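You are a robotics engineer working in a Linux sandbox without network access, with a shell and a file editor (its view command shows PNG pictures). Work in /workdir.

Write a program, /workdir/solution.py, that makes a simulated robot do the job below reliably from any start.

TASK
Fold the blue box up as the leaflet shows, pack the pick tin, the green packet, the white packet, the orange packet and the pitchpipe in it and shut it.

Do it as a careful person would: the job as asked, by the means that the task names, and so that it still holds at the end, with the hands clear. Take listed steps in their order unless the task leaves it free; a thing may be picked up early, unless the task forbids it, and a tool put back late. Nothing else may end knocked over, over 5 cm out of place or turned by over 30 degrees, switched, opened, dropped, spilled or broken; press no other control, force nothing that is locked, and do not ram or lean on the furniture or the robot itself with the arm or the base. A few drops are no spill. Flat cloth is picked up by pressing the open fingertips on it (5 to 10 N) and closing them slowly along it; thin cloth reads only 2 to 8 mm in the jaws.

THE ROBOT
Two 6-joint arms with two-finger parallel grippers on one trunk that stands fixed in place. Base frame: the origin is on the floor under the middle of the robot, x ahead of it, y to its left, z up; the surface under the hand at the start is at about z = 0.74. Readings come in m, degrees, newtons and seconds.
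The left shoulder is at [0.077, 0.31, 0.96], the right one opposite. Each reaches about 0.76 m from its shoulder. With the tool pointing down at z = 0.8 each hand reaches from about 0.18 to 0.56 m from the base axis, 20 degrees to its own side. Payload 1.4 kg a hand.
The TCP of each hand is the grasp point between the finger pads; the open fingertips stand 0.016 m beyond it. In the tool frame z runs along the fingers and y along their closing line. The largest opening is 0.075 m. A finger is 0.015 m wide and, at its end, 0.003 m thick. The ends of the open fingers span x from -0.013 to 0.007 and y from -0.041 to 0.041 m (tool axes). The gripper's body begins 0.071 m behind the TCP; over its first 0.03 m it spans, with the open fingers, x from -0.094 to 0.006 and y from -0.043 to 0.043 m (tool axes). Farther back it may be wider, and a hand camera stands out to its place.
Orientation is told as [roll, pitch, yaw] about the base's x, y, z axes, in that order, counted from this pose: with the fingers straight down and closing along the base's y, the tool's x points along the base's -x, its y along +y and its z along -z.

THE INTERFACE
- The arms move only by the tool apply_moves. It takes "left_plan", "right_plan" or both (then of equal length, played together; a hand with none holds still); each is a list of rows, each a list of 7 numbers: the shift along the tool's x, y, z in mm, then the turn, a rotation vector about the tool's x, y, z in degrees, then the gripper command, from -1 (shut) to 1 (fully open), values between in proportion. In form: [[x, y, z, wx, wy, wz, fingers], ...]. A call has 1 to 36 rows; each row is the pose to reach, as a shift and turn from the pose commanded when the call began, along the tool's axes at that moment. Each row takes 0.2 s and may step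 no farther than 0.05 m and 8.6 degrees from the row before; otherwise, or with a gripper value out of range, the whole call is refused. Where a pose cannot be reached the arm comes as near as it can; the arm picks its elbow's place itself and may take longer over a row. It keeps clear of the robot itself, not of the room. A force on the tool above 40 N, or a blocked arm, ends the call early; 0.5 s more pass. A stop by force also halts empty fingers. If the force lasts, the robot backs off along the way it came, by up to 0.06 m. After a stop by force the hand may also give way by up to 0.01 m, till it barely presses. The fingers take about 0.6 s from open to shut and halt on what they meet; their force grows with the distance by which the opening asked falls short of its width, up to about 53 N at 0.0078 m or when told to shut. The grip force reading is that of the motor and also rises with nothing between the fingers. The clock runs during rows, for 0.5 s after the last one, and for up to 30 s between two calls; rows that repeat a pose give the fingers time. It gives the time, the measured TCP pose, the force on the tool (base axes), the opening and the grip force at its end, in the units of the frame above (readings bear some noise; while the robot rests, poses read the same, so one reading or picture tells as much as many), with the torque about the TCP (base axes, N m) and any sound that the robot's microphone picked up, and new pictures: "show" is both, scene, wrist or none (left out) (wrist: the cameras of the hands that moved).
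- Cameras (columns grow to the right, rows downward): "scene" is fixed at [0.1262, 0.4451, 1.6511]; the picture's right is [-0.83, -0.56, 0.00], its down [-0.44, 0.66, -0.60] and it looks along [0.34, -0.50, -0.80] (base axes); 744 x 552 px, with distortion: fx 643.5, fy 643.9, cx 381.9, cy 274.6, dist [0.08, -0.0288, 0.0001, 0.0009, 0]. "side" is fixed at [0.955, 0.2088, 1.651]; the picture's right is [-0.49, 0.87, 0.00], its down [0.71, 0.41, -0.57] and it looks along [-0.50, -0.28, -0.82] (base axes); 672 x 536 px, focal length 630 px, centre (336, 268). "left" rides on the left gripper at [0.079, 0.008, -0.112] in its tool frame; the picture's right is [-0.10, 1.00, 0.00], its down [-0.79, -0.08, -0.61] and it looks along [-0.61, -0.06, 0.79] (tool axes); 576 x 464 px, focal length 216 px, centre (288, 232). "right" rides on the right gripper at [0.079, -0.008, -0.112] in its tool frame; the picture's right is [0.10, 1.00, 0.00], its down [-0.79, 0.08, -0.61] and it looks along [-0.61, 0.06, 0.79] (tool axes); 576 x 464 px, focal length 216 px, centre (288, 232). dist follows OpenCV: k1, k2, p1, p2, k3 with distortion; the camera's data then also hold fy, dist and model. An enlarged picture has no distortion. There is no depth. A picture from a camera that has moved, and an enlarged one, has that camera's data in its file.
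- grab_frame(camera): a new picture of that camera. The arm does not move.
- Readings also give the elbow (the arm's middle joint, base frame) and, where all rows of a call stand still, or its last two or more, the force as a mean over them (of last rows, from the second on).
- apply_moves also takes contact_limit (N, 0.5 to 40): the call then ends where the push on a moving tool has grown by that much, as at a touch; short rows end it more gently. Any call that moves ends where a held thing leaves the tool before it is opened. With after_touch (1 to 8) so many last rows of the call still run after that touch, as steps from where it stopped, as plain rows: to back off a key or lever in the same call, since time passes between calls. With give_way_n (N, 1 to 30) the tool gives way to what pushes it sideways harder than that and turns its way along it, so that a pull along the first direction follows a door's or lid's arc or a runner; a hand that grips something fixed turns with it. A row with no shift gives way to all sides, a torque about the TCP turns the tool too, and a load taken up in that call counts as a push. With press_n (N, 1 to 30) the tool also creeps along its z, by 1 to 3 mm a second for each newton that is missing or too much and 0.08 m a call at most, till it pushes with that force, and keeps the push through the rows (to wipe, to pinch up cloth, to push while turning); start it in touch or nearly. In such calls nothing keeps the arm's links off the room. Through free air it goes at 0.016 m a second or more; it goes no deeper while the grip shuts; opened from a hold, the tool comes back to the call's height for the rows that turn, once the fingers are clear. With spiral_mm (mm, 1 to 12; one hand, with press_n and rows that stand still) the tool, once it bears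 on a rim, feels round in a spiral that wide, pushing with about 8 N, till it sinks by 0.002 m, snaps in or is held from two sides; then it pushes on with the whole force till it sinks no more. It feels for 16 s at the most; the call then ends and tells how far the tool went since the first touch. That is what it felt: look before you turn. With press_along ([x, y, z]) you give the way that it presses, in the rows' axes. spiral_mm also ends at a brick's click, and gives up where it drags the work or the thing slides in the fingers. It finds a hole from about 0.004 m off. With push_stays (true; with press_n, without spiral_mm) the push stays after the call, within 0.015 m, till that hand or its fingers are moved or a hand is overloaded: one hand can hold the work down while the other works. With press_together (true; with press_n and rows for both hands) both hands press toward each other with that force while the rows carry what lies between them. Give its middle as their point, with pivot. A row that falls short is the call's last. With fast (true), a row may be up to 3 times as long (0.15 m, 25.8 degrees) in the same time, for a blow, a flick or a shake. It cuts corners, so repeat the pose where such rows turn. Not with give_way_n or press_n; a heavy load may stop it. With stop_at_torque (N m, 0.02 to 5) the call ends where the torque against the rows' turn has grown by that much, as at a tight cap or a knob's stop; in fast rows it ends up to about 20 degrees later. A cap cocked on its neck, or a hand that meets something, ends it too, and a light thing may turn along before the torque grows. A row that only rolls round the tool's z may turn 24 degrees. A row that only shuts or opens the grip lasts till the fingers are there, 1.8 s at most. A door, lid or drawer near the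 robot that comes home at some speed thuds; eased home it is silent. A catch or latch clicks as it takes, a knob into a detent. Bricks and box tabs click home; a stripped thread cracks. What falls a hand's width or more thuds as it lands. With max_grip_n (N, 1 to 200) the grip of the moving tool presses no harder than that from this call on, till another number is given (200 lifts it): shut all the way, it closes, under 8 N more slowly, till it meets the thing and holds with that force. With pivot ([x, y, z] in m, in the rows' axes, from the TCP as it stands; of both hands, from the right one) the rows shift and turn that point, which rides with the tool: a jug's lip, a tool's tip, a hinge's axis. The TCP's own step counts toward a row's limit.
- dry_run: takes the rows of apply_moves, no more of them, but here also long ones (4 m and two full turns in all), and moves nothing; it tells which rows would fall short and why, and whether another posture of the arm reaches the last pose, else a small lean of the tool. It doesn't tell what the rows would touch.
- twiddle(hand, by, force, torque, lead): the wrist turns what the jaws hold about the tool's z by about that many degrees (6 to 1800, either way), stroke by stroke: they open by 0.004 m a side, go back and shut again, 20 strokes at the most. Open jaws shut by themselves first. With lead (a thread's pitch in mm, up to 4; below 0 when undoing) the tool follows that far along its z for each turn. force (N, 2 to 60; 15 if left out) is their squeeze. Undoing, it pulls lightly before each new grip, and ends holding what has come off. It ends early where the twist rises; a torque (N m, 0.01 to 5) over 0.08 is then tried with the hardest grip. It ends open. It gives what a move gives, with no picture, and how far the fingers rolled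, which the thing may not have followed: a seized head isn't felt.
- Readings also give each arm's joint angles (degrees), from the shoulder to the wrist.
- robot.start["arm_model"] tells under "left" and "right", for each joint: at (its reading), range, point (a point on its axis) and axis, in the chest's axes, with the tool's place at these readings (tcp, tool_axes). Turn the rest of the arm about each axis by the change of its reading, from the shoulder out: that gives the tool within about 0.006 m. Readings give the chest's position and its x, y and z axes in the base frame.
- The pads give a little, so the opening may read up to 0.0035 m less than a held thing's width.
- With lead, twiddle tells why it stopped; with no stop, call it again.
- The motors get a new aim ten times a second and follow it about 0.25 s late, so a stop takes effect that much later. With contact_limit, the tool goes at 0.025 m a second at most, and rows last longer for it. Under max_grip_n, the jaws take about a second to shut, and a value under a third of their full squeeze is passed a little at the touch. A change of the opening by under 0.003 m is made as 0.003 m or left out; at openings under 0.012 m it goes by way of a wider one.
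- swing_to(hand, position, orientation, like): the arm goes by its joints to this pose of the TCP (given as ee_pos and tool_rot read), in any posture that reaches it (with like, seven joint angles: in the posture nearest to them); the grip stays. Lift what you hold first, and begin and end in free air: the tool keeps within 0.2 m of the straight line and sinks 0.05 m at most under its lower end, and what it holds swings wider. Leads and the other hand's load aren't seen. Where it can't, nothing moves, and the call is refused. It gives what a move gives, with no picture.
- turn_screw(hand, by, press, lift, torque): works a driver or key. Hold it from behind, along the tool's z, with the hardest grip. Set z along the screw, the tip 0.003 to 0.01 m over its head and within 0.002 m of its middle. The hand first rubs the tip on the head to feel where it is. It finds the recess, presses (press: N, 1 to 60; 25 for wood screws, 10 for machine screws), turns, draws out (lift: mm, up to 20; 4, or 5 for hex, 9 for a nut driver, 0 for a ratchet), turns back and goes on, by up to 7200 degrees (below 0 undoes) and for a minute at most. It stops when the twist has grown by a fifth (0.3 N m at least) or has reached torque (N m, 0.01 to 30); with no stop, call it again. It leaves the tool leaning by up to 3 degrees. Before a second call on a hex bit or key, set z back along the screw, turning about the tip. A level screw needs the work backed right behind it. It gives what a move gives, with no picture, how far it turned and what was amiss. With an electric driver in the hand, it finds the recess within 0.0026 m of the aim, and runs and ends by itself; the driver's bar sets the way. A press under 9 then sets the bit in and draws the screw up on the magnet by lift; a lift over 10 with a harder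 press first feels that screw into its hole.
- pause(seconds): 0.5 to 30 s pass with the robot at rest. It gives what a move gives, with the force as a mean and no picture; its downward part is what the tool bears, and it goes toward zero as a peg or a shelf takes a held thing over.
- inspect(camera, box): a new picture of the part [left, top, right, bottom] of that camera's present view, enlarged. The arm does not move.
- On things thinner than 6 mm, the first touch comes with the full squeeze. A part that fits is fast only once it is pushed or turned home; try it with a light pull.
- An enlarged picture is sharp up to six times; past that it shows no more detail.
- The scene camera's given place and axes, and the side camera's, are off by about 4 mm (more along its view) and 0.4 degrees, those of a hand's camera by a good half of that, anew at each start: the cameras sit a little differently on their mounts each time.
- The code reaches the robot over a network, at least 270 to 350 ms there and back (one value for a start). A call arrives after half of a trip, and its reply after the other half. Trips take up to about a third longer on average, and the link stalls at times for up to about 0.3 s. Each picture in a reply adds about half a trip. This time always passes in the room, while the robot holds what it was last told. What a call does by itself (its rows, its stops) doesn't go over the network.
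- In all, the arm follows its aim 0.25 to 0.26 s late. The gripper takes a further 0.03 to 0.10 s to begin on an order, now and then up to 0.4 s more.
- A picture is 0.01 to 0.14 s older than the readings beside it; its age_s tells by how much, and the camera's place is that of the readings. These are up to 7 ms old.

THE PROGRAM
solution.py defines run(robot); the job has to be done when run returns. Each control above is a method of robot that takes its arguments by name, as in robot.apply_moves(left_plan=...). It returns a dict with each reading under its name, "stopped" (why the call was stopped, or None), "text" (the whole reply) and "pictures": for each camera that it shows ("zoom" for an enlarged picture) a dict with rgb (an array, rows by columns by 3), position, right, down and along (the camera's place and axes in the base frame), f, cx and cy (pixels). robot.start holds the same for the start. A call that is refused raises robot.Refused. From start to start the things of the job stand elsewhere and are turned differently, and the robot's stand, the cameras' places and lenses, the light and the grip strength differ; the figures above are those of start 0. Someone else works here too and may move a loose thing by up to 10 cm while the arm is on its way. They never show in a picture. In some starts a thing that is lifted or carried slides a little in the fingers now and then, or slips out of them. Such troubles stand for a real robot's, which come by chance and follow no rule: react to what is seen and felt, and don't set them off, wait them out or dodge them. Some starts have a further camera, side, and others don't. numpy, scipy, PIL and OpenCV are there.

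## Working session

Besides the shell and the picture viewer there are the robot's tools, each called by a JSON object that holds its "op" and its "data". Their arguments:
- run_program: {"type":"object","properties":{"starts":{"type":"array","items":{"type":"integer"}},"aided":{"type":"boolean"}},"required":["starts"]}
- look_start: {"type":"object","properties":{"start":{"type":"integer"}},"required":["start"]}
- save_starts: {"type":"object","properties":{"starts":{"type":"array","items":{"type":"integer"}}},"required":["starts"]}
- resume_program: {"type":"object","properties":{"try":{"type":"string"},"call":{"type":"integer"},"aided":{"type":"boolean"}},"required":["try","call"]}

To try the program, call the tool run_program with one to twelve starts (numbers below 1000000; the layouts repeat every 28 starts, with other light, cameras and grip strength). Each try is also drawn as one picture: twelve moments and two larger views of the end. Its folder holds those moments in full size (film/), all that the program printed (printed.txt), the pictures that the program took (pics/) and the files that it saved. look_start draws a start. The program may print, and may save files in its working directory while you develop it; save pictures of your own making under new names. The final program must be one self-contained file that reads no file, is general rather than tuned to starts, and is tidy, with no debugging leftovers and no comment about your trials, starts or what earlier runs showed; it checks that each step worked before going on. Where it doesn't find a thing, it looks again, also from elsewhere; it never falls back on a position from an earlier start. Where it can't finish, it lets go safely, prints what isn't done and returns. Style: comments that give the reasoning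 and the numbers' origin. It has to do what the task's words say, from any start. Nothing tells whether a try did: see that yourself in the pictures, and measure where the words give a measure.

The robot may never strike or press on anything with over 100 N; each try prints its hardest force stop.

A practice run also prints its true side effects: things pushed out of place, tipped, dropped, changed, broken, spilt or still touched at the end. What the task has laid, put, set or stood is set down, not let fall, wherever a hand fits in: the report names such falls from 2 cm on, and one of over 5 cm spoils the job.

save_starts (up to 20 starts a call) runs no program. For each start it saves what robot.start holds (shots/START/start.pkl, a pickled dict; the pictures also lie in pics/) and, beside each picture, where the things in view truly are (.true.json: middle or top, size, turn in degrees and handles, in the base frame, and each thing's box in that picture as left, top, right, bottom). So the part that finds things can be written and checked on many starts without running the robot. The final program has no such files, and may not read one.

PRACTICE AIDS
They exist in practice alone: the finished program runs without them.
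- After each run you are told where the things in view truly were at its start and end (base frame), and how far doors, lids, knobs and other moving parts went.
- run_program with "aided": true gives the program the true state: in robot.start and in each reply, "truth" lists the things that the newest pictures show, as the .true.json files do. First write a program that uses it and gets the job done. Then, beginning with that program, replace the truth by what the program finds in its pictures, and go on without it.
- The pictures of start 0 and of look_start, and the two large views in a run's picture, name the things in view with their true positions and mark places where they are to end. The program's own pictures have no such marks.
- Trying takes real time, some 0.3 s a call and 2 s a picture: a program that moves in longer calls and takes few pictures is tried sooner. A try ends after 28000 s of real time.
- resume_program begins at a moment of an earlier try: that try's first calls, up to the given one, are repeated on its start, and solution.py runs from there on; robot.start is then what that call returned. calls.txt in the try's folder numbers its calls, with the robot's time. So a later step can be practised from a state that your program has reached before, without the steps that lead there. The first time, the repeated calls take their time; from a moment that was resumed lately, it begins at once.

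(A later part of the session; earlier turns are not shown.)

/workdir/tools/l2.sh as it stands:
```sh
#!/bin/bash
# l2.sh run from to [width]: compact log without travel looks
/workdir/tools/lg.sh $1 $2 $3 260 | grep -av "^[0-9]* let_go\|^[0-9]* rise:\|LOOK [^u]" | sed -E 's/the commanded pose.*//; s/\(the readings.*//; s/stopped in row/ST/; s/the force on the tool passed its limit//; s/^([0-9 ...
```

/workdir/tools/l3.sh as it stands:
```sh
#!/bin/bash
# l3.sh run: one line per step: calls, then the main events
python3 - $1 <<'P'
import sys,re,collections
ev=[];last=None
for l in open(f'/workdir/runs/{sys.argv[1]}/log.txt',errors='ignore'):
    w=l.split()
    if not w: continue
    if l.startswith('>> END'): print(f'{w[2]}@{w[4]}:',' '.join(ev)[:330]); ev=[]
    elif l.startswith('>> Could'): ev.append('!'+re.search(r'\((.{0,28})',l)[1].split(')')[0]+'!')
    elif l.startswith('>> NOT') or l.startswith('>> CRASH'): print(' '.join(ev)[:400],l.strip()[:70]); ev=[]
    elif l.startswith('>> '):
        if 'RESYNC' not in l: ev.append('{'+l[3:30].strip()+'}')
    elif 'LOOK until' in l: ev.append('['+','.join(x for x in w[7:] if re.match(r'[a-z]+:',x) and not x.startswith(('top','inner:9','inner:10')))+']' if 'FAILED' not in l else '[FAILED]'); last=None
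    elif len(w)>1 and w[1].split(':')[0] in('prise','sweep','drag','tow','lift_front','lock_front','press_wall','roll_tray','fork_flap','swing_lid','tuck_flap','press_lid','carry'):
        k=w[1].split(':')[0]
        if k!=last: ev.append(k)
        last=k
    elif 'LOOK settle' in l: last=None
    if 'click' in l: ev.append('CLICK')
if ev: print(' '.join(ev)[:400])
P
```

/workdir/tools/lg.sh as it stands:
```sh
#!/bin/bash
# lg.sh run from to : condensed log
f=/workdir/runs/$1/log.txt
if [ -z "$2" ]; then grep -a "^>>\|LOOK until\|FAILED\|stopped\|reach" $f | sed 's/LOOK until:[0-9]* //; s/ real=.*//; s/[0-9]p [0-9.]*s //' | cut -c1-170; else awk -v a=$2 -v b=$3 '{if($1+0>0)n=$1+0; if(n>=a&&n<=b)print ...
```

```bash
cd /workdir; cat src/40_hands.py
```

```text
# --------------------------------------------------------------------------- the hands

TIP = pose([0, 0, 14.5 * MM])  # the fingers' ends, seen from the TCP
OPEN = 75.0
# N m per radian, from how far each joint gives way while a hand presses on the table.
STIFFNESS = np.array([260, 350, 200, 48, 15, 11.0])
# The hand's shape in mm from the fingers' ends, measured in close-ups. A finger thickens toward
# its root, and its edge on the tool's -x side slants at 43 degrees.
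FINGER = np.array([(0, 2.5), (22, 6), (30, 7), (40, 11), (60, 20), (72, 24)])
PALM = np.array([(x, y, -100, 18) for x in (-77, -45, -12) for y in (-27, 0, 27)]
                + [(-44, 0, -135, 32), (-44, 0, -170, 32)]  # the neck
                + [(x, 0, -145, 12) for x in (0, 20, 40, 60)] + [(82, 0, -135, 22)])  # the camera
BEAM = (np.eye(4), (-0.2, -0.5, 0), (0.165, 0.5, 0.857))  # the part of the robot that it keeps off


def finger_face(spacing):
    """Points over a finger's outer face: (x, thickness, z)."""
    return np.array([(x, np.interp(depth, *FINGER.T), -depth) for depth in np.arange(0, 73, spacing)
                     for x in np.linspace(-6 - 0.93 * depth, 6, 2 + int(depth / (spacing + 4)))])


FINE_FACE, COARSE_FACE = finger_face(2), finger_face(12)


def first_free(ways):
    """The first of some (lack of room, ...) that lacks next to none, or else the least bad one."""
    tried = []
    for way in ways:
        if way[0] < 0.003:
            return way
        tried.append(way)
    return min(tried, key=lambda way: way[0])


@dataclasses.dataclass(frozen=True)
class Tip:
    """Where the fingers' ends are to be, in a frame that lies on the table (mm, degrees, N)."""
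    place: tuple
    lean: tuple = (0, 0)  # how far the wrist leans toward the frame's x and y
    yaw: float = 0.0  # at 0 the fingers close along y, and the camera stands out toward -x
    width: float = 0.0
    finger: int = 0  # place is that of the pad on the tool's +y or -y side; 0: midway between them
    push: tuple = (0, 0, 0)  # on the work
    squeeze: bool = False  # the jaws are told to shut, and `width` is that of what they hold
    carry: np.ndarray = dataclasses.field(default_factory=pose)  # moves the frame, hand and all

    def but(self, **changes):
        return dataclasses.replace(self, **changes)

    def shifted(self, *by):
        return self.but(place=np.add(self.place, by), push=(0, 0, 0))

    def pressing(self, force, sideways=(0, 0)):
        return self.but(push=(*sideways, -force))

    def opening(self):
        return 0.0 if self.squeeze else self.width

    def pose(self, frame):
        nod, tilt, _ = rot_z(-self.yaw) @ [*self.lean, 0]
        axes = rot_z(self.yaw) @ rot_vec((-tilt, 0, 0)) @ rot_vec((0, nod, 0)) @ TOOL_DOWN
        middle = self.place - axes[:, 1] * self.finger * self.width / 2
        return frame @ self.carry @ pose(middle * MM, axes)


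class Hands:
    """Moves the hands to true poses: it allows for the joints' offsets and for their softness."""

    def __init__(self, robot):
        self.robot, self.reply = robot, robot.start
        self.chain = {h: Chain(robot.start, h) for h in HANDS}
        self.offset = {h: np.zeros(6) for h in HANDS}
        self.aim = {h: read_pose(robot.start, h) for h in HANDS}
        self.opening = {h: self.width(h) for h in HANDS}
        self.clicks = 0

    def width(self, hand):
        return self.reply[hand + '_grip_width'] / MM

    def joints(self, hand):
        """The joint angles as read, made exact from the finer reading of the pose."""
        coarse = np.array(self.reply[hand + '_joint angles'])[Chain.USED]
        return self.chain[hand].solve(read_pose(self.reply, hand), coarse, margin=-20)[0]

    def links(self, hand):
        return self.chain[hand].forward(self.joints(hand) + self.offset[hand])

    def tip(self, hand):
        return self.links(hand)[0] @ TIP

    def posture(self, hand, tip, frame, ease=0):
        """The joint readings that give this tip, or None where the arm doesn't reach it.

        For that the wrist may lean by up to `ease` degrees more: toward the shoulder where the
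        place is far, and away from it where the hand's camera would meet the trunk."""
        chain = self.chain[hand]
        toward = unit((apply(inverse(frame @ tip.carry), chain.points[0]) / MM - tip.place)[:2])
        for more in sorted(range(-min(ease, 15), ease + 1, 3), key=abs):
            goal = tip.but(lean=tip.lean + more * toward).pose(frame)
            q, reached = chain.solve(goal @ inverse(TIP), chain.guess(goal), margin=-3)
            _, points, axes = chain.forward(q)
            levers = np.cross(axes, apply(goal, [0, tip.finger * tip.width / 2 * MM, 0]) - points)
            q += np.degrees(levers @ (frame[:3, :3] @ tip.push) / STIFFNESS) - self.offset[hand]
            if (reached and np.all((q > chain.low + 2.5) & (q < chain.high - 2.5))
                    and distances([BEAM], self.body(hand, q, tip.width)).min() > 0.003):
                return q
        return None

    def needed_posture(self, hand, tip, frame, ease):
        q = self.posture(hand, tip, frame, ease)
        if q is None:
            raise Trouble(f'the {hand} hand does not reach {np.round(tip.pose(frame)[:3, 3], 3)}')
        return q

    def body(self, hand, q, width):
        """Spheres (x, y, z, radius) that fill a hand, its wrist's motors and its forearm."""
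        tool, points, axes = self.chain[hand].forward(q)
        x, thick, z = COARSE_FACE.T
        local = np.vstack([np.c_[x, s * (width + thick) / 2, z, thick / 2] for s in (1, -1)] + [PALM])
        arm = [(*(points[4] + along * axes[4]), 0.032) for along in (-0.03, 0.03)] + [(*points[3], 0.046)]
        arm += [(*(points[3] + k / 4 * (points[2] - points[3])), 0.036) for k in (1, 2, 3, 4)]
        return np.vstack([np.c_[apply(tool @ TIP, local[:, :3] * MM), local[:, 3] * MM], arm])

    def clearance(self, state, blocks):
        """For each sphere of one arm or both (joint readings and opening), the way to what is nearest.

        The robot keeps off itself by its readings, and wants its arms 18 mm apart (asked by dry_run)."""
        read = [self.body(h, s[:6], s[6]) for h, s in state.items()]
        true = [self.body(h, s[:6] + self.offset[h], s[6]) for h, s in state.items()]
        room = np.minimum(distances([BEAM], np.vstack(read)), distances(blocks or [BEAM], np.vstack(true)))
        if len(state) == 1:
            return room
        apart = np.minimum(between(*read) - 0.018, between(*true))
        return np.minimum(room, np.r_[apart.min(1), apart.min(0)])

    def raised(self, hand, state, height, aside=0.0):
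        """A hand's joints and opening with its tool lifted to a height and moved toward its own
        side, or as near to that as it goes."""
        tool = self.chain[hand].forward(state[:6])[0]
        tool[:3, 3] += 0, SIGN[hand] * aside, max(0, height - tool[2, 3])
        return np.r_[self.chain[hand].solve(tool, state[:6], margin=4)[0], state[6]]

    def states_between(self, start, end):
        """States from one to another, in steps that are short enough for a row."""
        count = 0
        for h in HANDS:
            tools = [self.chain[h].forward(q)[0] for q in np.linspace(start[h][:6], end[h][:6], 4)]
            shift, turn = np.max([gap(a, b) for a, b in zip(tools, tools[1:])], 0)
            count = max(count, math.ceil(3 * shift / 0.035 - 0.01), math.ceil(3 * turn / 7.5 - 0.01))
        return [{h: start[h] + (end[h] - start[h]) * (k + 1) / count for h in HANDS}
                for k in range(count)]

    def travel(self, frame, goals, blocks):
        """Bring hands to their tips through free air: by the lowest way that stays 20 mm off
        everything (or as far off as its ends are), together or one after the other."""
        start = {h: np.r_[self.joints(h), self.width(h)] for h in HANDS}
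        end = {**start, **{h: np.r_[self.needed_posture(h, tip, frame, 45), tip.width]
                           for h, tip in goals.items()}}
        need = np.minimum(self.clearance(start, blocks), self.clearance(end, blocks)).clip(None, 0.02)

        def leg(group, state):
            """Ways for some hands at rising heights, each with the room that it lacks."""
            for height, aside in ((0, 0), (0.87, 0), (0.93, 0), (0.85, 0.1), (1.02, 0), (0.93, 0.12)):
                states = [state, state]
                for ends, *detour in ((start, height, aside), (end, height, aside), (end, 0, 0)):
                    via = {**state, **{h: self.raised(h, ends[h], *detour) for h in group}}
                    states += self.states_between(states[-1], via)
                yield max((need - self.clearance(s, blocks)).max() for s in states), group, states[1:]

        def route(order):
            legs = []
            for group in order:
                legs.append(first_free(leg(group, legs[-1][2][-1] if legs else start)))
            return max(lack for lack, _, _ in legs), legs

        orders = [[tuple(goals)]] + ([[(h,), (OTHER[h],)] for h in HANDS] if len(goals) > 1 else [])
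        lack, legs = first_free(map(route, orders))
        if lack > 0.018:
            raise Trouble('there is no free way for the hands')
        for _, group, states in legs:
            self.play({h: [(self.chain[h].forward(s[h][:6])[0], s[h][6]) for s in states]
                       for h in group})
        for h in HANDS:
            self.confirm_aim(h)

    def go(self, frame, ways, step=30.0, turn=8.0, dwell=0.0, grip=None, holding=False):
        """Lead the hands in step through their lists of tips, by at most `step` mm a row."""
        rows = {h: [] for h in ways}
        last = {h: (self.aim[h], self.opening[h]) for h in ways}
        for k in range(max(map(len, ways.values()))):
            tips = {h: way[min(k, len(way) - 1)] for h, way in ways.items()}
            goal = {h: (self.chain[h].forward(self.needed_posture(h, tip, frame, 12))[0], tip.opening())
                    for h, tip in tips.items()}
            count = 1
            for h in ways:
                shift, angle = gap(last[h][0] @ TIP, goal[h][0] @ TIP)
                # The jaws close by some 25 mm in a row's time; 15 leaves them a reserve.
                count = max(count, shift / MM / step, angle / turn,
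                            abs(goal[h][1] - last[h][1]) / min(step, 15))
            for share in np.arange(1, math.ceil(count) + 1) / math.ceil(count):
                for h in ways:
                    (a, wide_a), (b, wide_b) = last[h], goal[h]
                    rows[h].append((blend(a, b, share), wide_a + share * (wide_b - wide_a)))
            last = goal
        self.play({h: r + [r[-1]] * round(dwell / 0.2) for h, r in rows.items()}, grip, holding)

    def grip(self, hand, width, force=200):
        self.play({hand: [(self.aim[hand], width)] * 3}, force)

    def rise(self, height):
        """Lift the hands straight up to a height. The one that is higher stays so by up to 60 mm,
        as its arm may pass over the other hand. If they still meet, they go one by one."""
        lead = {h: np.clip(self.aim[h][2, 3] - self.aim[OTHER[h]][2, 3], 0, 0.06) for h in HANDS}
        for group in (HANDS, ['left'], ['right'], ['left']):
            rows = {}
            for h in group:
                state = self.raised(h, np.r_[self.joints(h), self.opening[h]], height + lead[h])
                goal = self.chain[h].forward(state[:6])[0]
                rows[h] = [(blend(self.aim[h], goal, k / 10), self.opening[h]) for k in range(1, 11)]
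            with contextlib.suppress(Trouble):
                self.play(rows)
                if group is HANDS:
                    break
        for h in HANDS:
            self.confirm_aim(h)

    def confirm_aim(self, hand):
        """Rows count from the pose last commanded, which a call that fell short leaves in doubt. In
        free air a hand rests within 4 mm of it; if this one doesn't, its aim is set anew."""
        here = read_pose(self.reply, hand)
        shift, turn = gap(self.aim[hand], here)
        if shift > 0.006 or turn > 2:
            self.aim[hand] = here
            with contextlib.suppress(self.robot.Refused):
                self.reply = self.robot.swing_to(
                    hand=hand, position=self.reply[hand + '_ee_pos'], orientation=self.reply[hand + '_tool_rot'],
                    like=self.reply[hand + '_joint angles'])

    def play(self, rows, grip=None, holding=False):
        """Send rows of (pose, opening), 36 a call. The robot stops when something leaves its jaws,
        and takes card that springs off a finger for that; unless a hand is `holding`, the rows go on."""
        for _ in range(8):
            plans, grip, count = {'max_grip_n': grip} if grip else {}, None, len(next(iter(rows.values())))
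            for h in rows:
                steps = [(inverse(self.aim[h]) @ t, w) for t, w in rows[h][:36]]
                plans[h + '_plan'] = [[*(t[:3, 3] / MM).tolist(), *vec_rot(t[:3, :3]).tolist(),
                                       float(np.clip(2 * w / OPEN - 1, -1, 1))] for t, w in steps]
            try:
                self.reply = self.robot.apply_moves(**plans)
            except self.robot.Refused as refusal:
                raise Trouble(f'a move was refused: {refusal}') from None
            for h in rows:
                self.aim[h], self.opening[h] = rows[h][:36][-1]
            self.clicks += self.reply['text'].count('click')
            stop, done = self.reply['stopped'], 36
            if stop or 'out of reach' in self.reply['text']:
                # A stop puts the aims of both arms where the arms are, so a hand at rest loses its push.
                moved, rows = tuple(rows), {h: rows.get(h) or [(self.aim[h], self.opening[h])] * count for h in HANDS}
                self.aim.update({h: read_pose(self.reply, h) for h in (HANDS if stop else moved)})
                if not stop or 'left the tool' not in stop:
                    raise Trouble(stop or 'out of reach')
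                if holding:
                    raise Slipped(stop)
                row = re.search(r'row (\d+)', stop)
                done = min(max(int(row[1]) - 2, 0) if row else 36, count - 1)
            if done >= count:
                return
            rows = {h: rest[done:] for h, rest in rows.items()}
        raise Trouble('the robot keeps stopping')
```

```bash
cd /workdir; for n in 5 8 11; do echo "== $n"; tools/l3.sh 085_start$n; done
```

```text
== 5
survey@30: {NOSIDE}
lay_out@59: drag drag []
raise_sides@105: prise [ls:18(17)] sweep [ls:84(85),lfe:-16(-16),lbe:-17(-16)] prise [rs:10(11)] sweep [rs:84(84),rfe:-13(-14),rbe:-15(-14)]
turn_ears@161: [ls:79(79),lfe:91(91)] [ls:85(85),lbe:91(90)] [rs:79(80),rfe:91(91)] [rs:84(85),rbe:93(91)]
lift_front !stopped in row 25 (right han! [front:47(48),inner:60(19),ls:86(85),rs:85(89)] tow lock_front [front:48(48),inner:36(35),ls:68(68),rs:67(68),rfe:85(75)] lock_front !stopped in row 6 (right hand! [front:47(48),inner:36(47),ls:85(85),lfe:72(89),rs:72(72),rfe:76(91)] lock_front !stopped in row 6 (right hand! [front:46(48),inner:36(48),ls:86(85),lfe:67(89),rs:74(74),rfe:70(91)] tow lock_fro >> NOT DONE build_front: could not lock the front wall
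== 8
survey@30: {NOSIDE}
lay_out@84: carry drag drag []
raise_sides@141: prise [ls:18(17)] sweep [ls:84(85),lfe:-17(-17),lbe:-18(-17)] prise [rs:3(3)] prise [rs:18(19)] sweep [rs:83(84),rfe:-13(-13),rbe:-14(-13)]
turn_ears@197: [ls:80(79),lfe:90(90)] [ls:85(85),lbe:93(92)] [rs:80(81),rfe:87(88)] [rs:84(84),rbe:91(90)]
build_front@221: lift_front lock_front CLICK [front:89(90),ls:89(90),rs:89(88)]
crease_back@232: roll_tray [floor:0(0),back:37(38)]
fold_flap@247: fork_flap [back:7(38),flap:53(53)]
fold_wings@284: sweep [lw:21(20)] sweep [lw:98(98)] sweep [rw:90(90)]
carry [] carry [] carry [] carry [lfe:81(90)] carry [lfe:81(90)] carry [lfe:81(90)] carry [lfe:81(90)] !no hand can get at the rest! [lfe:82(90)] !no hand can get at the rest! [lfe:82(90)] !no hand can get at the rest! [lfe:83(90)] !no hand can get at the rest! [lfe:83(90)] !no hand can get at the rest! [lfe:82(90)] !no hand can get at the rest! [lfe:82(90)] !no hand can get at the rest! [lfe:83(9 >> NOT DONE pack: could not pack all five things
== 11
survey@30: {NOSIDE}
lay_out@72: carry drag drag []
raise_sides@119: prise [ls:19(19)] sweep [ls:83(84),lfe:-14(-14),lbe:-15(-14)] prise [rs:18(18)] sweep [rs:84(84),rfe:-13(-13),rbe:-14(-13)]
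turn_ears@175: [ls:79(78),lfe:90(90)] [ls:84(85),lbe:90(89)] [rs:80(80),rfe:88(89)] [rs:84(84),rbe:94(93)]
build_front@197: lift_front lock_front CLICK [front:89(90),ls:88(90),rs:90(90)]
crease_back@208: roll_tray [floor:0(0),back:30(32),ls:96(90)]
fold_flap@249: fork_flap [back:14(32),flap:11(12)] roll_tray [floor:1(0),back:35(36),ls:98(90)] fork_flap [back:10(36),flap:52(52)]
fold_wings@273: sweep [lw:98(98)] sweep [rw:92(93)]
pack@383: carry [] carry [] carry [] carry [] carry [] carry [] carry []
swing_lid !the box is not to be seen as! [back:45(12),lid:31(57),flap:55(52)] swing_lid press_lid [FAILED] >> NOT DONE shut: the box is not to be seen as it should be
```

```bash
cd /workdir; grep -an "END\|Could" runs/085_start5/log.txt | head -30 | cut -c1-200; tools/l2.sh 085_start5 161 215 220; ls runs/085_start5 runs/085_start5/film | head -60
```

```text
14:>> END survey call 30 t=45 real=79 cpu=7
34:>> END lay_out call 59 t=74 real=145 cpu=9
69:>> END raise_sides call 105 t=185 real=328 cpu=13
110:>> END turn_ears call 161 t=295 real=534 cpu=17
120:>> Could not lock the front wall (stopped in row 25 (right hand): the force on the tool passed its limit at 41 N (the readings are from after the stop); the commanded pose is now the measured one)
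155:>> Could not lock the front wall (stopped in row 6 (right hand): the force on the tool passed its limit at 46 N (the readings are from after the stop); the commanded pose is now the measured one);
168:>> Could not lock the front wall (stopped in row 6 (right hand): the force on the tool passed its limit at 45 N (the readings are from after the stop); the commanded pose is now the measured one);
187:>> Could not lock the front wall (stopped in row 6 (right hand): the force on the tool passed its limit at 40 N (the readings are from after the stop); the commanded pose is now the measured one);
161 L 611/594 e(-1,-0)0.1 s(2,2)3 rs:84(85) rbe:93(91)
>> END turn_ears call 161 t=295
162:1675 l(4,92,69)w34F(-7,4,0) r(-176,-44,101)w0F(-2,-4,1) box(-1,-0,1)0/0 
166:1677 l(4,88,16)w34F(-1,2,2) box(-1,-0,1)0/0 
167:1678 l(5,85,4)w2F(-3,3,6) r(-175,-45,101)w0F(-1,-2,1) box(-2,1,1)0/0 ls:89 
168:1720 l(7,86,9)w2F(-7,4,1) r(-186,-44,6)w0F(1,-2,2) box(-1,1,7)0/4 back:2 
169:1721 r(-173,-47,7)w0F(-2,-1,2) box(2,0,7)0/4 
170:1722 l(7,86,2)w2F(3,-1,14) r(-171,-48,8)w0F(-2,-1,-1) box(3,0,3)1/1 inner:3 top:3 front:6 back:0 
171:1723 l(7,86,2)w2F(2,0,15) r(-127,-49,74)w0F(-3,-1,-2) box(3,0,2)1/0 inner:8 top:10 front:46 
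172:1726 l(8,85,4)w2F(1,0,4) r(-62,-52,42)w38F(2,1,4) box(5,1,1)2/0 rfe:89 top:86 inner:33 front:87 rs:89 ST 25 (right hand):  at 41 N 
>> Could not lock the front wall (ST 25 (right hand):  at 41 N 
178 L 647/624 e(-1,0)-0.3 s(29,1)8 front:47(48) inner:60(19) ls:86(85) rs:85(89)
179:1418 r(-10,-91,69)w45F(-5,0,1) box(-1,0,1)-0/0 rs:85 
>> 180 RESYNC right confirm_aim:1015
183:1474 r(0,-86,19)w2F(1,0,2) box(-2,-1,2)1/0 rs:90 
184:1476 r(1,-87,19)w2F(4,0,1) box(-1,-2,2)-0/0 
185:1477 r(-1,-90,72)w44F(1,0,-4) box(-1,-2,2)-0/0 rs:85 
188:1675 l(5,94,69)w35F(-3,2,1) r(-175,-45,101)w0F(-1,0,2) box(-1,0,2)-0/0 
192:1677 l(4,89,13)w35F(1,0,2) box(-1,-0,2)-0/0 
193:1678 l(5,85,3)w2F(-2,3,8) r(-175,-47,101)w0F(-1,1,1) box(-1,2,1)-0/0 ls:89 
194:1685 l(4,86,1)w2F(-1,1,18) r(-81,-50,40)w66F(-1,0,3) box(-1,2,1)-0/0 
195:1686 l(4,86,1)w2F(1,0,17) r(-72,-52,29)w47F(-7,-1,7) box(-1,2,1)-0/0 inner:85 top:25 front:64 
196:1733 l(4,86,1)w2F(1,0,20) r(-86,-53,17)w26F(-3,-1,18) box(0,2,1)-0/0 rfe:80 top:40 inner:26 rs:73 
197:1734 l(4,86,1)w2F(2,-1,19) r(-83,-53,16)w19F(-3,0,18) box(0,2,1)-0/0 front:69 top:25 inner:30 rs:63 
198:1737 r(-83,-53,16)w20F(-1,0,13) box(0,2,1)-0/0 
199:1737 r(-83,-53,16)w19F(-1,2,13) box(0,2,1)-0/0 
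200:1741 l(-60,52,55)w0F(8,2,1) r(-83,-53,16)w19F(-1,-1,13) box(0,2,2)-0/0 ls:83 
201:1742 l(-61,78,15)w0F(-1,0,2) r(-83,-53,16)w19F(-1,1,13) box(0,2,2)-0/0 ls:68 
202:1743 l(-60,79,14)w0F(2,0,1) r(-72,-50,15)w22F(1,1,8) box(9,8,2)4/0 rfe:76 lfe:78 front:64 top:30 rs:64 
203:1745 l(-61,79,14)w0F(1,0,1) r(-70,-70,79)w40F(1,0,-2) box(10,9,2)6/0 lfe:76 rfe:75 inner:35 front:48 top:35 rs:68 
204:1746 l(-66,88,91)w0F(5,-3,-1) box(9,8,2)6/0 
207 L 727/667 e(-0,0)-0.4 s(10,7)6 front:48(48) inner:36(35) ls:68(68) rs:67(68) rfe:85(75)
208:1675 l(4,115,67)w34F(0,-1,2) r(-176,-45,101)w0F(1,1,1) box(-0,0,2)-0/0 
212:1677 l(2,91,11)w34F(-4,3,1) box(-1,0,2)-0/0 
213:1678 l(5,84,4)w2F(0,1,9) r(-177,-46,101)w0F(0,1,2) box(-2,0,1)-0/0 ls:89 lfe:89 front:47 
214:1685 l(4,85,2)w2F(0,1,18) r(-82,-51,40)w66F(0,0,2) box(-2,0,1)-0/0 
215:1686 l(5,85,2)w2F(0,1,21) r(-58,-50,35)w47F(-3,-5,15) box(-1,0,1)-0/0 rfe:104 inner:81 top:4 front:83 rs:70 
runs/085_start5:
calls.txt
film
film.png
log.txt
look023.pkl
look027.pkl
look034.pkl
look043.pkl
look047.pkl
look056.pkl
look059.pkl
look062.pkl
look070.pkl
look074.pkl
look082.pkl
look085.pkl
look093.pkl
look097.pkl
look105.pkl
look109.pkl
look118.pkl
look122.pkl
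look133.pkl
look137.pkl
look146.pkl
look150.pkl
look161.pkl
look165.pkl
look178.pkl
look182.pkl
look187.pkl
look191.pkl
look207.pkl
look211.pkl
look223.pkl
look227.pkl
look239.pkl
look242.pkl
look247.pkl
look251.pkl
look263.pkl
pics
printed.txt
solution.py
state_105_184.80.pkl
state_161_294.60.pkl
state_30_45.30.pkl
state_59_73.90.pkl

runs/085_start5/film:
00_0s.png
01_37s.png
02_63s.png
03_102s.png
04_138s.png
05_204s.png
06_259s.png
07_324s.png
08_359s.png
```

```bash
cd /workdir; cat src/90_dev.py; cat src/20_box.py
```

```text
# ---- dev only
import pickle,time,os,sys,glob,traceback
np.set_printoptions(suppress=True,linewidth=200,precision=1); cv2.setNumThreads(1)
NOSIDE=lambda k:k%2; STOP=None; CHEAT=False; ZOOM=True
TRUE={'left side':'left side','right side':'right side','left front ear':'left front ear','right front ear':'right front ear','left back ear':'left back ear','right back ear':'right back ear','front wall':'front','wall top':'top','inner wall':'inner','back wall':'back','lid':'lid','lid flap':'flap','left lid wing':'left wing','right lid wing':'right wing'}
def ab(n): return ''.join(w[0] for w in n.split()) if ' ' in n else n
def caller():
    f=sys._getframe(2); skip=('go','play','travel','travel_alone','approach','<lambda>','hold','bear','grip','dplay','dlook','g','look','attempt','views','view','<listcomp>')
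    while f.f_code.co_name in skip: f=f.f_back
    return f'{f.f_code.co_name}:{f.f_lineno}'
class Tap:
    def __init__(s,robot): s.r=robot; s.start=dict(robot.start); s.Refused=robot.Refused; s.n=0; s.seen={}; s.truth={}; s.pics=[]; s.job=None; s.take(robot.start)
    def take(s,r):
        ch=''
        for t in r.get('truth',[]):
            s.truth[t['name']]=t
            if 'now' in t and t['name'][9:] in TRUE:
                k=TRUE[t['name'][9:]]
                if abs(t['now']-s.seen.get(k,0))>=1.5: ch+=f" {ab(k)}:{t['now']:.0f}"; s.seen[k]=t['now']
        return ch
    def box(s):
        b=s.truth.get('blue box'); return b and on_table(*b['centre'][:2],b['yaw']+90)
    def __getattr__(s,k):
        f=getattr(s.r,k)
        def g(**kw):
            r=f(**kw); s.n+=1; ch=s.take(r); J=s.job
            if k=='grab_frame': s.pics.append((kw['camera'],{**J.hands.reply,**r}))
            elif k=='swing_to': LOG.write(f">> {s.n} RESYNC {kw['hand']} {caller()}\n")
            elif k=='apply_moves' and J.box is not None:
                o=''; H=J.hands; H.reply=r; B=J.box.frame
                for h in HANDS:
                    p=(inverse(B)@H.tip(h))[:3,3]*1000
                    if p[2]<125 and (h+'_plan' in kw or ch): o+=f" {h[0]}({p[0]:.0f},{p[1]:.0f},{p[2]:.0f})w{H.width(h):.0f}F{tuple(int(round(x)) for x in B[:3,:3].T@r[h+'_ft_force'])}".replace(', ',',')
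                if s.box() is not None:
                    b=s.truth['blue box']; c=apply(inverse(B),b['centre'])*1000-s.bias; o+=f" box({c[0]:.0f},{c[1]:.0f},{c[2]:.0f}){wrap(b['yaw']+90-heading(B)):.0f}/{b.get('tilt')}"
                x=' '.join(l[:100] for l in r['text'].split('\n') if 'heard' in l or 'stopped' in l or 'reach' in l)
                LOG.write(f"{s.n} {caller()}{o}{ch} {x}\n"); LOG.flush()
            return r
        return g
    bias=np.zeros(3)
def small(r):
    r=dict(r); r['pictures']={c:{**p,'rgb':cv2.imencode('.png',np.asarray(p['rgb']))[1]} for c,p in r['pictures'].items()}; r.pop('arm_model',0); return r
def dump(J,tag,**more):
    T=J.hands.robot; T.k=getattr(T,'_k',0) if '_k' in T.__dict__ else 0; T._k=T.k+1
    pickle.dump(dict(tag=tag,pics=[(c,small(r)) for c,r in T.pics],mount=J.eyes.errors,cov=J.eyes.covariance,offset=J.hands.offset,truth=dict(T.truth),seen=dict(T.seen),model=MODEL,**more),open(f'look{T.n:03d}.pkl','wb')); T.pics=[]
class DevJob(Job):
    def look(s,step_back=False):
        T=s.hands.robot; T.pics=[]; prior=(s.box.frame,dict(s.box.angles)); doubts=dict(s.doubts); tag=caller(); t0=time.process_time(); views=[]
        ok=False; v0=s.eyes.views
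        def keep(h):
            views[:]=v0(h); return list(views)
        s.eyes.views=keep
        try: r=super().look(step_back); ok=True; return r
        finally:
            s.eyes.views=v0; views=views if ok else []
            o=f'{T.n} LOOK {tag} {len(T.pics)}p {time.process_time()-t0:.1f}s {"/".join(str(int(x)) for x in agreement(views,s.box)) if views else "FAILED"}'
            if T.box() is not None:
                e=inverse(s.box.frame)@T.box(); o+=f' e({e[0,3]*1000-T.bias[0]:.0f},{e[1,3]*1000-T.bias[1]:.0f}){heading(e):.1f}'
            if s.station is not None: e=inverse(s.station)@s.box.frame; o+=f' s({e[0,3]*1000:.0f},{e[1,3]*1000:.0f}){heading(e):.0f}'
            o+=''.join(f' {ab(k)}:{s.angle(k):.0f}'+(f'({T.seen.get(k,0):.0f})' if T.truth else '') for k in PANELS if k in doubts or (T.truth and abs(s.angle(k)-T.seen.get(k,0))>6))
            LOG.write(o+'\n'); LOG.flush(); dump(s,tag,prior=prior,doubts=doubts,result=(s.box.frame,dict(s.box.angles)))
            if CHEAT and T.truth: s.box=s.box.folded({k:T.seen[k] for k in doubts if k in T.seen})
    def has_moved(s,thing,views):
        a=s.places[thing]; r=super().has_moved(thing,views)
        if s.places[thing] is not a: LOG.write(f'>> refound {gap(a,s.places[thing])[0]*1000:.0f}{s.errors([thing])}\n')
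        return r
    def errors(s,things):
        T=s.hands.robot; o=''
        for th in things:
            t=T.truth.get(th.name); f=s.places.get(th)
            if f is None: o+=f' {th.name[:5]}:--'
            elif t: e=(np.array(t['centre'])-f[:3,3]-s.box.frame[:3,:3]@T.bias/1000)*1000; o+=f" {th.name[:5]}:({e[0]:.0f},{e[1]:.0f}){0 if th.round else wrap(heading(f)-t['yaw'],180):.0f}"
        return o
    def locate(s,thing,hand,**k):
        T=s.hands.robot; T.pics=[]; tag=caller(); old=s.places.get(thing)
        try: super().locate(thing,hand,**k)
        finally:
            LOG.write(f"{T.n} LOCATE {tag} {len(T.pics)}p{s.errors([thing])} moved {0 if old is None or thing not in s.places else gap(old,s.places[thing])[0]*1000:.0f}\n"); dump(s,tag,thing=thing.name,old=old,table=s.table,result=(s.box.frame,dict(s.box.angles)))
    def survey(s):
        T=s.hands.robot
        try: super().survey()
        finally:
            if T.box() is not None and s.box: e=inverse(s.box.frame)@T.box(); T.bias=np.r_[e[:2,3]*1000,0]
            LOG.write(f'SURVEY table {s.table[:2,3]*1000} {heading(s.table):.1f} box {s.box.frame[:2,3]*1000} {heading(s.box.frame):.0f} bias {T.bias[:2]}{s.errors(THINGS)} off {s.hands.offset} m {[s.eyes.errors[h][:3] for h in HANDS]}\n'.replace('array',''))
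    def tour(s):
        v=super().tour(); dump(s,'survey',table=s.table,result=(s.box.frame,{})); return v
def state(J):
    T=J.hands.robot
    return dict(aim=J.hands.aim,opening=J.hands.opening,errors=J.eyes.errors,cov=J.eyes.covariance,fixed=J.eyes.fixed,table=J.table,box=(J.box.frame,J.box.angles),station=J.station,doubts=J.doubts,
        places={t.name:f for t,f in J.places.items()},packed=[t.name for t in J.packed],seen=T.seen,truth=T.truth,bias=T.bias,n=T.n,model=MODEL,clock=J.hands.reply['clock'],ee=J.hands.reply['right_ee_pos'])
def run(robot):
    global LOG,MODEL
    LOG=open('log.txt','w'); T=Tap(robot); first=0; S=None
    if robot.start['clock']>1:
        for f in sorted(glob.glob('/workdir/runs/*/state_*.pkl'))[::-1]:
            if abs(float(f.split('_')[-1][:-4])-robot.start['clock'])<8:
                S=pickle.load(open(f,'rb'))
                if np.abs(np.array(S['ee'])-robot.start['right_ee_pos']).max()<.003: break
                S=None
        T.start.update({k:v for k,v in S['model'].items() if k not in T.start}); T.start.setdefault('pictures',{})
    MODEL={k:T.start[k] for k in('arm_model','chest position','chest axes')}
    J=T.job=DevJob(T)
    if not S and NOSIDE(round(robot.start['right_ee_pos'][0]*1e4)): J.eyes.fixed=['scene']; J.eyes.forget(); LOG.write('>> NOSIDE\n')
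    if S:
        H=J.hands; H.aim,H.opening=S['aim'],S['opening']; J.eyes.errors,J.eyes.covariance,J.eyes.fixed=S['errors'],S['cov'],S['fixed']; H.offset={h:J.eyes.errors[h,'joints'] for h in HANDS}; J.table,J.station,J.doubts=S['table'],S['station'],S['doubts']; J.box=Box(*S['box'])
        N={t.name:t for t in THINGS}; J.places={N[k]:f for k,f in S['places'].items()}; J.packed={N[k] for k in S['packed']}; T.seen,T.truth,T.bias,T.n=S['seen'],S['truth'],S['bias'],S['n']; first=S['next']
    say=lambda *a:(LOG.write('>> '+' '.join(map(str,a))+'\n'),LOG.flush())
    globals()['print']=say; t0=time.time(); res='done'
    for k,step in list(enumerate(J.steps()))[first:]:
        try: step()
        except Trouble as e: res=f'NOT DONE {step.__name__}: {e}'; say(res); J.let_go(); break
        except Exception: res='CRASH '+step.__name__; say(res,traceback.format_exc()); break
        say('END',step.__name__,'call',T.n,f"t={J.hands.reply['clock']:.0f} real={time.time()-t0:.0f} cpu={time.process_time():.0f}")
        pickle.dump({**state(J),'next':k+1},open(f"state_{T.n}_{J.hands.reply['clock']:.2f}.pkl",'wb'))
        if step.__name__==STOP: break
    sys.stdout.write(res+'\n')


# --------------------------------------------------------------------------- the box

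# The blank in its own frame, in mm, measured in rectified close-ups: the origin is on the table
# under the floor's middle, x points to the lid, y to the left. The creases lie in the middle of
# the card's thickness. A panel is (parent, point on its crease, the crease's direction, outline);
# a positive angle lifts it off the table. The floor's own angle is its tilt about the back crease.
CARD = 3.0
Panel = collections.namedtuple('Panel', 'parent point axis outline')


def make_panels():
    def both_halves(half):
        return half + [(x, -y) for x, y in reversed(half)]

    panels = {
        'floor': (None, (71.5, 0), (0, 1), both_halves([(-71.5, 86.5), (71.5, 86.5)])),
        'front': ('floor', (-71.5, 0), (0, 1), both_halves([(-118.6, 87.5), (-71.5, 87.5)])),
        'top': ('front', (-118.6, 0), (0, 1), both_halves([(-125.3, 83.4), (-118.6, 83.4)])),
        'inner': ('top', (-125.3, 0), (0, 1), both_halves(
            [(-170.7, 29), (-173.7, 31), (-173.7, 63), (-170.7, 65), (-170.7, 80.4), (-125.3, 83.2)])),
        'back': ('floor', (71.5, 0), (0, -1), both_halves([(71.5, 86.5), (119, 86.5)])),
        'lid': ('back', (119, 0), (0, -1), both_halves([(119, 81.8), (251.5, 81.8)])),
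        'flap': ('lid', (251.5, 0), (0, -1), both_halves([(251.5, 76.5), (289.9, 65)])),
    }
    for side, s in (('left', 1), ('right', -1)):
        def mirrored(points):
            return [(x, s * y) for x, y in points][::s]

        panels[side + ' side'] = ('floor', (0, s * 86.5), (s, 0), mirrored(
            [(-69, 86.5), (-69, 133.2), (69, 133.2), (69, 86.5)]))
        panels[side + ' front ear'] = (side + ' side', (-68, 0), (0, 1), mirrored(
            [(-128.4, 89.4), (-128.4, 121), (-108.3, 131.4), (-68, 131.4), (-68, 89.4)]))
        panels[side + ' back ear'] = (side + ' side', (68, 0), (0, -1), mirrored(
            [(68, 89.4), (68, 131.4), (103, 131.4), (122.4, 121), (122.4, 89.4)]))
        panels[side + ' wing'] = ('lid', (0, s * 81.8), (s, 0), mirrored(
            [(125, 81.8), (126.8, 90.3), (131.6, 97.4), (140.2, 104.8), (151.6, 112.4),
             (167.5, 120.3), (229.4, 120.3), (244.3, 81.8)]))
    return {name: Panel(parent, np.array([*point, CARD / 2]) * MM, np.array([*axis, 0.0]),
                        np.array(outline, float) * MM)
            for name, (parent, point, axis, outline) in panels.items()}


PANELS = make_panels()
SLOTS = [np.array([(-67, s * 29), (-62.8, s * 29), (-62.8, s * 66), (-67, s * 66)])[::s] * MM
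         for s in (1, -1)]


def panel_poses(angles):
    """For each panel, the motion from its place in the flat blank to its folded place."""
    poses = {}
    for name, (parent, point, axis, _) in PANELS.items():
        poses[name] = poses.get(parent, np.eye(4)) @ turn_about(point, axis, angles.get(name, 0.0))
    return poses


def carried_by(name):
    """A panel and all those that hang on it."""
    return [name] + [n for child, panel in PANELS.items() if panel.parent == name
                     for n in carried_by(child)]


def on_panel(name, angles, x, y, off):
    """Where the blank's point (x, y) goes, taken `off` out from the panel's outer face (mm)."""
    return apply(panel_poses(angles)[name], np.array([x, y, -off]) * MM) / MM


def inside(outline, xy):
    """Which points lie within an outline (crossing count)."""
    a, b = outline, np.roll(outline, -1, 0)
    x, y = xy[..., 0, None], xy[..., 1, None]
    crossing = a[:, 0] + (y - a[:, 1]) * (b[:, 0] - a[:, 0]) / (b[:, 1] - a[:, 1] + 1e-12)
    return (((a[:, 1] > y) != (b[:, 1] > y)) & (x < crossing)).sum(-1) % 2 == 1


def rim_samples(spacing=0.004):
    """Points along each panel's rim: (points, outward directions, is it a cut and not a crease)."""
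    rims = {}
    for name, (*_, outline) in PANELS.items():
        points, outward = [], []
        for loop in [outline] + (SLOTS if name == 'floor' else []):
            for a, b in zip(loop, np.roll(loop, -1, 0)):
                n = int(np.linalg.norm(b - a) / spacing)
                points += [a + (b - a) * (i + 0.5) / n for i in range(n)]
                outward += [unit([a[1] - b[1], b[0] - a[0]])] * n
        points, outward = np.array(points), np.array(outward)
        beyond = points + 0.0012 * outward
        crease = np.any([inside(other.outline, beyond) for key, other in PANELS.items()
                         if key != name and key != 'floor'], 0)
        if name != 'floor':
            crease |= inside(PANELS['floor'].outline, beyond)
        zeros = np.zeros((len(points), 1))
        rims[name] = np.hstack([points, zeros + CARD / 2 * MM]), np.hstack([outward, zeros]), ~crease
    return rims


RIMS = rim_samples()


@dataclasses.dataclass(frozen=True)
class Box:
    """Where the box lies and how far each crease is folded."""
    frame: np.ndarray
    angles: dict

    def folded(self, angles):
        return Box(self.frame, {**self.angles, **angles})

    def poses(self):
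        return {name: self.frame @ t for name, t in panel_poses(self.angles).items()}

    def outlines(self):
        return [apply(t, np.insert(PANELS[name].outline, 2, CARD / 2 * MM, axis=1))
                for name, t in self.poses().items()]

    def blocks(self):
        return [(t, [*PANELS[name].outline.min(0), 0], [*PANELS[name].outline.max(0), CARD * MM])
                for name, t in self.poses().items()]


# --------------------------------------------------------------------------- the things to pack

@dataclasses.dataclass(frozen=True)
class Thing:
    """Sizes in mm. Its frame lies under its middle, with x along its longer side."""
    name: str
    colour: str
    size: tuple
    slot: tuple  # its place on the box's floor: x, y and turn
    bevel: float = 0.0  # with rounded edges, its outline is that of a thing this much lower
    round: bool = False

    def footprint(self, margin=0.0):
        x, y = self.size[0] / 2 + margin, self.size[1] / 2 + margin
        if self.round:
            return np.array([rot_z(a) @ [x, 0, 0] for a in range(0, 360, 15)]) * MM
        return rectangle(-x, x, -y, y) * MM

    def block(self, frame):
        x, y, z = np.array(self.size) * MM
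        return frame, [-x / 2, -y / 2, 0], [x / 2, y / 2, z]


# The part of the floor (mm, low and high corner) that the flap, the wings and the ears leave free.
FREE_FLOOR = np.array([(-58.5, -76.5), (66.5, 76.5)])
# The slots make two rows. They leave 6 mm or more between the things and to that part's edge, and
# 17 mm for the fingers.
THINGS = [
    Thing('pick tin', 'red', (58, 42, 17), (38, 37, 90), 4.5),
    Thing('green packet', 'green', (56, 36, 18), (-22, 49, 0)),
    Thing('white packet', 'white', (62, 26, 17), (-21, 1, 0)),
    Thing('orange packet', 'orange', (48, 38, 20), (-26, -48, 0)),
    Thing('pitchpipe', 'black', (52, 52, 17), (33, -40, 0), 2.5, round=True),
]
```

```bash
cd /workdir; cat tools/ov.py; sed -n 168,180p runs/085_start5/calls.txt | cut -c1-200; grep -a "^1[67][0-9] " runs/085_start5/log.txt | cut -c1-200 | tail -12; for n in 0 2 8 11 12 14 16; do grep -a "lift_front:172[36]" runs/085_start$n/log.txt | cut -c1-200; done
```

```text
exec(open('/workdir/tools/dumps.py').read())
ims=[]; R=float(os.environ.get('R',1)); S=int(os.environ.get('S',400))
for n in sys.argv[2:]:
    d,W,views=load(f'/workdir/runs/{sys.argv[1]}/look{n}.pkl'); row=[]
    c=apply(W.box.frame,eval(os.environ.get('C','[0.06,0,0.01]')))
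    for v in views[-4:]:
        k=2; im=overlay(v,W.box,k) if not os.environ.get('RAW') else cv2.resize(v.rgb[:,:,::-1],None,fx=k,fy=k,interpolation=cv2.INTER_CUBIC); x,y=v.project(c)*k; r=(150 if v.joints is None else 230)*k*R; h=S/2
        M=np.float32([[h/r,0,h-x*h/r],[0,h/r,h-y*h/r]]); row.append(cv2.warpAffine(np.ascontiguousarray(im),M,(S,S),flags=cv2.INTER_AREA))
    ims.append(row)
m=max(map(len,ims)); cv2.imwrite('/workdir/v/a.png',np.vstack([np.hstack(r+[np.zeros((S,S,3),np.uint8)]*(m-len(r))) for r in ims]))
168 310.7 s apply_moves
169 312.2 s apply_moves
170 314.3 s apply_moves
171 317.8 s apply_moves
172 323.7 s apply_moves
173 325.5 s apply_moves
174 327.1 s apply_moves
175 330.4 s apply_moves
176 330.8 s grab_frame
177 331.3 s grab_frame
178 331.9 s grab_frame
179 342.4 s apply_moves
180 343.4 s swing_to
166 roll_front:1677 l(4,88,16)w34F(-1,2,2) box(-1,-0,1)0/0 
167 roll_front:1678 l(5,85,4)w2F(-3,3,6) r(-175,-45,101)w0F(-1,-2,1) box(-2,1,1)0/0 ls:89 
168 lift_front:1720 l(7,86,9)w2F(-7,4,1) r(-186,-44,6)w0F(1,-2,2) box(-1,1,7)0/4 back:2 
169 lift_front:1721 r(-173,-47,7)w0F(-2,-1,2) box(2,0,7)0/4 
170 lift_front:1722 l(7,86,2)w2F(3,-1,14) r(-171,-48,8)w0F(-2,-1,-1) box(3,0,3)1/1 inner:3 top:3 front:6 back:0 
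171 lift_front:1723 l(7,86,2)w2F(2,0,15) r(-127,-49,74)w0F(-3,-1,-2) box(3,0,2)1/0 inner:8 top:10 front:46 
172 lift_front:1726 l(8,85,4)w2F(1,0,4) r(-62,-52,42)w38F(2,1,4) box(5,1,1)2/0 rfe:89 top:86 inner:33 front:87 rs:89 stopped in row 25 (right hand): the force on the tool passed its limit at 41 N (the
173 let_go:1126 l(8,89,4)w18F(-1,4,4) box(5,0,1)2/0 
174 let_go:1126 l(8,89,4)w18F(-1,2,4) r(-64,-52,42)w54F(0,0,2) box(5,0,1)2/0 top:84 inner:31 
175 rise:1001 box(25,-3,1)5/0 inner:19 ls:85 lfe:89 top:47 front:48 
178 LOOK until:1140 3p 5.6s 647/624 e(-1,0)-0.3 s(29,1)8 front:47(48) inner:60(19) ls:86(85) rs:85(89)
179 reach_for_box:1418 r(-10,-91,69)w45F(-5,0,1) box(-1,0,1)-0/0 rs:85 
142 lift_front:1723 l(5,86,2)w2F(2,0,16) r(-127,-48,73)w0F(-4,-2,-1) box(1,-2,2)1/0 inner:8 top:10 front:45 
143 lift_front:1726 l(5,86,2)w2F(0,0,16) r(-57,-49,22)w30F(-1,-1,5) box(1,-1,1)1/0 rfe:90 inner:48 top:96 front:88 rs:90 
243 lift_front:1723 l(8,87,2)w2F(1,1,16) r(-126,-48,74)w0F(-4,-1,0) box(0,1,1)-1/0 inner:8 top:10 front:44 
244 lift_front:1726 l(8,87,2)w2F(0,1,16) r(-56,-48,23)w30F(-1,-1,4) box(0,1,1)-1/0 inner:46 top:96 front:88 rs:90 lfe:90 
207 lift_front:1723 l(7,86,2)w2F(3,1,18) r(-130,-46,72)w0F(-5,1,2) box(6,-5,1)0/0 inner:12 top:13 front:39 
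208 lift_front:1726 l(7,87,3)w2F(-2,2,17) r(-58,-49,23)w29F(-1,0,4) box(6,-5,1)0/0 rfe:90 inner:47 top:96 front:88 rs:90 
185 lift_front:1723 l(6,86,2)w2F(3,-1,15) r(-128,-47,73)w0F(-4,0,-1) box(4,-6,1)0/0 inner:10 top:12 front:41 
186 lift_front:1726 l(6,86,3)w2F(1,-1,14) r(-57,-48,22)w30F(0,-1,4) box(3,-6,1)-1/0 inner:49 top:96 front:88 rs:90 
302 lift_front:1723 l(8,85,3)w2F(3,-1,16) r(-128,-51,73)w0F(-4,-1,-1) box(31,2,2)2/0 inner:9 top:10 front:43 
303 lift_front:1726 l(7,86,2)w2F(0,-1,15) r(-59,-48,23)w30F(-2,-2,6) box(29,2,1)1/0 inner:47 top:96 front:88 rs:90 
227 lift_front:1723 l(8,86,2)w2F(3,-1,18) r(-129,-48,73)w0F(-4,1,-2) box(5,3,1)2/0 inner:11 top:12 front:41 
228 lift_front:1726 l(8,86,2)w2F(0,1,18) r(-58,-51,22)w30F(1,0,5) box(4,3,1)1/0 inner:57 top:88 front:88 rs:89 lfe:90 
197 lift_front:1723 l(7,86,2)w2F(-2,1,14) r(-128,-49,73)w0F(-4,-1,0) box(4,0,1)2/0 inner:10 top:11 front:43 
198 lift_front:1726 l(7,86,2)w2F(1,0,15) r(-58,-48,21)w30F(-2,-2,5) box(3,1,1)2/0 rfe:90 inner:50 top:96 front:88 rs:90 
```

```bash
cd /workdir; cat exp/note.py; cat exp/x7.py | head -30; RAW=1 R=0.8 S=500 C='[-0.06,0,0.03]' python3 tools/ov.py 085_start5 178; tools/l2.sh 085_start11 383 440 230
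```

```text
def note(s,tag,h='right'):
    H=s.hands; B=s.box.frame; t=inverse(B)@H.tip(h); w=H.width(h); T=H.robot
    a,b=[apply(t,[0,k*w/2*MM,0])*1000 for k in (1,-1)]
    c=T.box(); c=inverse(B)@c
    sys.stdout.write(f"{tag} {a} {b} w{w:.1f} g{H.reply[h+'_gripper_force']:.0f} F{np.round(B[:3,:3].T@H.reply[h+'_ft_force'])} box{c[:2,3]*1000-T.bias[:2]} {({ab(k):round(v) for k,v in T.seen.items() if abs(v)>1})}\n".replace('  ',' ').replace('[ ','['))
def ang(s,tag):
    T=s.hands.robot; A={TRUE[k[9:]]:t['now'] for k,t in T.truth.items() if k[9:] in TRUE and 'now' in t}; f,t,i=A['front'],A['top'],A['inner']
    p=on_panel('inner',A,-173.7,47,-1.5); H=s.hands
    sys.stdout.write(f"{tag} f{f:.1f} t{t:.1f} i{i:.1f} tab({p[0]:.1f},{p[2]:.1f}) s{A['left side']:.0f},{A['right side']:.0f} e{A['left front ear']:.0f},{A['right front ear']:.0f} w{H.width('right'):.1f} g{H.reply['right_gripper_force']:.0f} {'CLICK' if 'click' in H.reply['text'] else ''}\n")
def pre(s):
    def lock():
        s.go(step=6, right=[s.outside(90, 18, 0, 22), s.outside(90, 6, 4, 28)]); ang(s,'low'); raise KeyError
    s.lock_front=lock
    try: s.roll_front()
    except KeyError: pass
def exp(s):
    s.go(step=6, dwell=0.4, right=[s.outside(90, height, 4, width) for height, width in ((6, 24), (7, 20), (9, 16))]); ang(s,16)
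    astride = s.outside(90, 11, 4, 12.5).but(squeeze=True)
    s.go(dwell=1.2, grip=12, right=[astride]); ang(s,'g12')
    pinch=Tip((5, 86.5, 3), (-8, 0),width=30); top=Tip((-66.5, 47, 50), (6, 30))
    s.go(left=[pinch.shifted(0,0,1),pinch.shifted(0,0,65),top.shifted(20,20,25),top.shifted(0,0,9)]); ang(s,'over')
    for F in (5,10,15,20,25):
        s.go(step=8,dwell=0.6,left=[top.pressing(F)]); ang(s,f'F{F}'); note(s,'',h='left') if F==25 else 0
    s.hands.grip('right', 20); ang(s,'open')
    s.go(dwell=1.6,left=[top.pressing(20)],right=[Tip((-68.5, -50, 10), (0, -18), 90, 40), Tip((-68.5, -70, 80), (0, -18), 90, 40)]); ang(s,'off')
    s.go(left=[top.shifted(0,0,8),top.shifted(0,20,50)]); ang(s,'free')
    # margins of close pairs by the robot's own check
    H=s.hands; B=on_table(.35,-.09,-5)
    def row(h,t,B):
        d=inverse(H.aim[h])@H.chain[h].forward(H.posture(h,t,B))[0]; return [*(d[:3,3]/MM).tolist(),*vec_rot(d[:3,:3]).tolist(),t.width*2/75-1]
    def hook(back, lid, flap, nod):
        slope = max(back + lid + flap, 90 - nod)
        end = on_panel('flap', {'back': back, 'lid': lid, 'flap': flap}, 289.9, -30, 0)
        return Tip(end + rot_vec((0, -slope, 0)) @ [-22, 0, -4], (nod, -18), 90)
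    stop=Tip((86, 0, 0), (-9, 30), -4, 55, 1)
383 L 379/270 e(1,-4)-0.9 s(-7,-7)1
>> END pack call 383 t=714
384:1936 l(-69,54,82)w0F(0,-1,3) r(287,-28,109)w0F(-7,-2,1) box(1,-4,1)-1/0 
388:1937 l(-67,53,53)w0F(0,-1,7) r(287,-30,57)w0F(0,0,2) box(1,-4,1)-1/0 
389:1940 l(-67,53,53)w0F(-1,0,7) box(1,-4,1)-1/0 flap:66 lid:49 
390:1941 l(-78,124,75)w0F(0,-3,-3) box(1,-4,1)-1/0 
391:1942 l(-78,125,75)w0F(0,-2,-2) r(-58,-30,110)w0F(1,2,1) box(1,-4,1)-1/0 lid:57 
>> Could not shut the lid (the box is not to be seen as it should be); looking again.
406 L 709/533 e(1,-3)-1.1 s(-7,-7)1 back:45(12) lid:31(57) flap:55(52)
407:1936 l(-68,55,79)w0F(1,1,4) box(1,-3,1)-1/0 lid:30 
411:1937 l(-66,54,53)w0F(0,1,7) box(3,-3,1)-1/0 
412:1940 l(-66,54,53)w0F(0,2,8) box(3,-3,1)-1/0 flap:59 lid:56 
413:1941 l(-77,123,77)w0F(2,-2,-2) box(3,-3,1)-1/0 
414:1942 l(-77,123,77)w0F(0,-2,-1) r(-58,-29,111)w0F(0,3,1) box(3,-3,1)-1/0 flap:62 lid:61 
421:1981 l(-77,124,77)w0F(1,-1,0) r(-65,-19,48)w34F(-2,0,3) box(32,5,1)-1/0 flap:58 lid:82 
422:1982 l(-77,124,77)w0F(0,0,-1) box(34,4,1)-1/0 flap:53 
426:1140 box(34,4,1)-1/0 
430:1140 box(34,4,1)-1/0 
433 L FAILED e(34,4)-0.6 s(-8,-7)2 top:99(91) back:88(12) lid:92(82) flap:88(53)
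>> NOT DONE shut: the box is not to be seen as it should be
```

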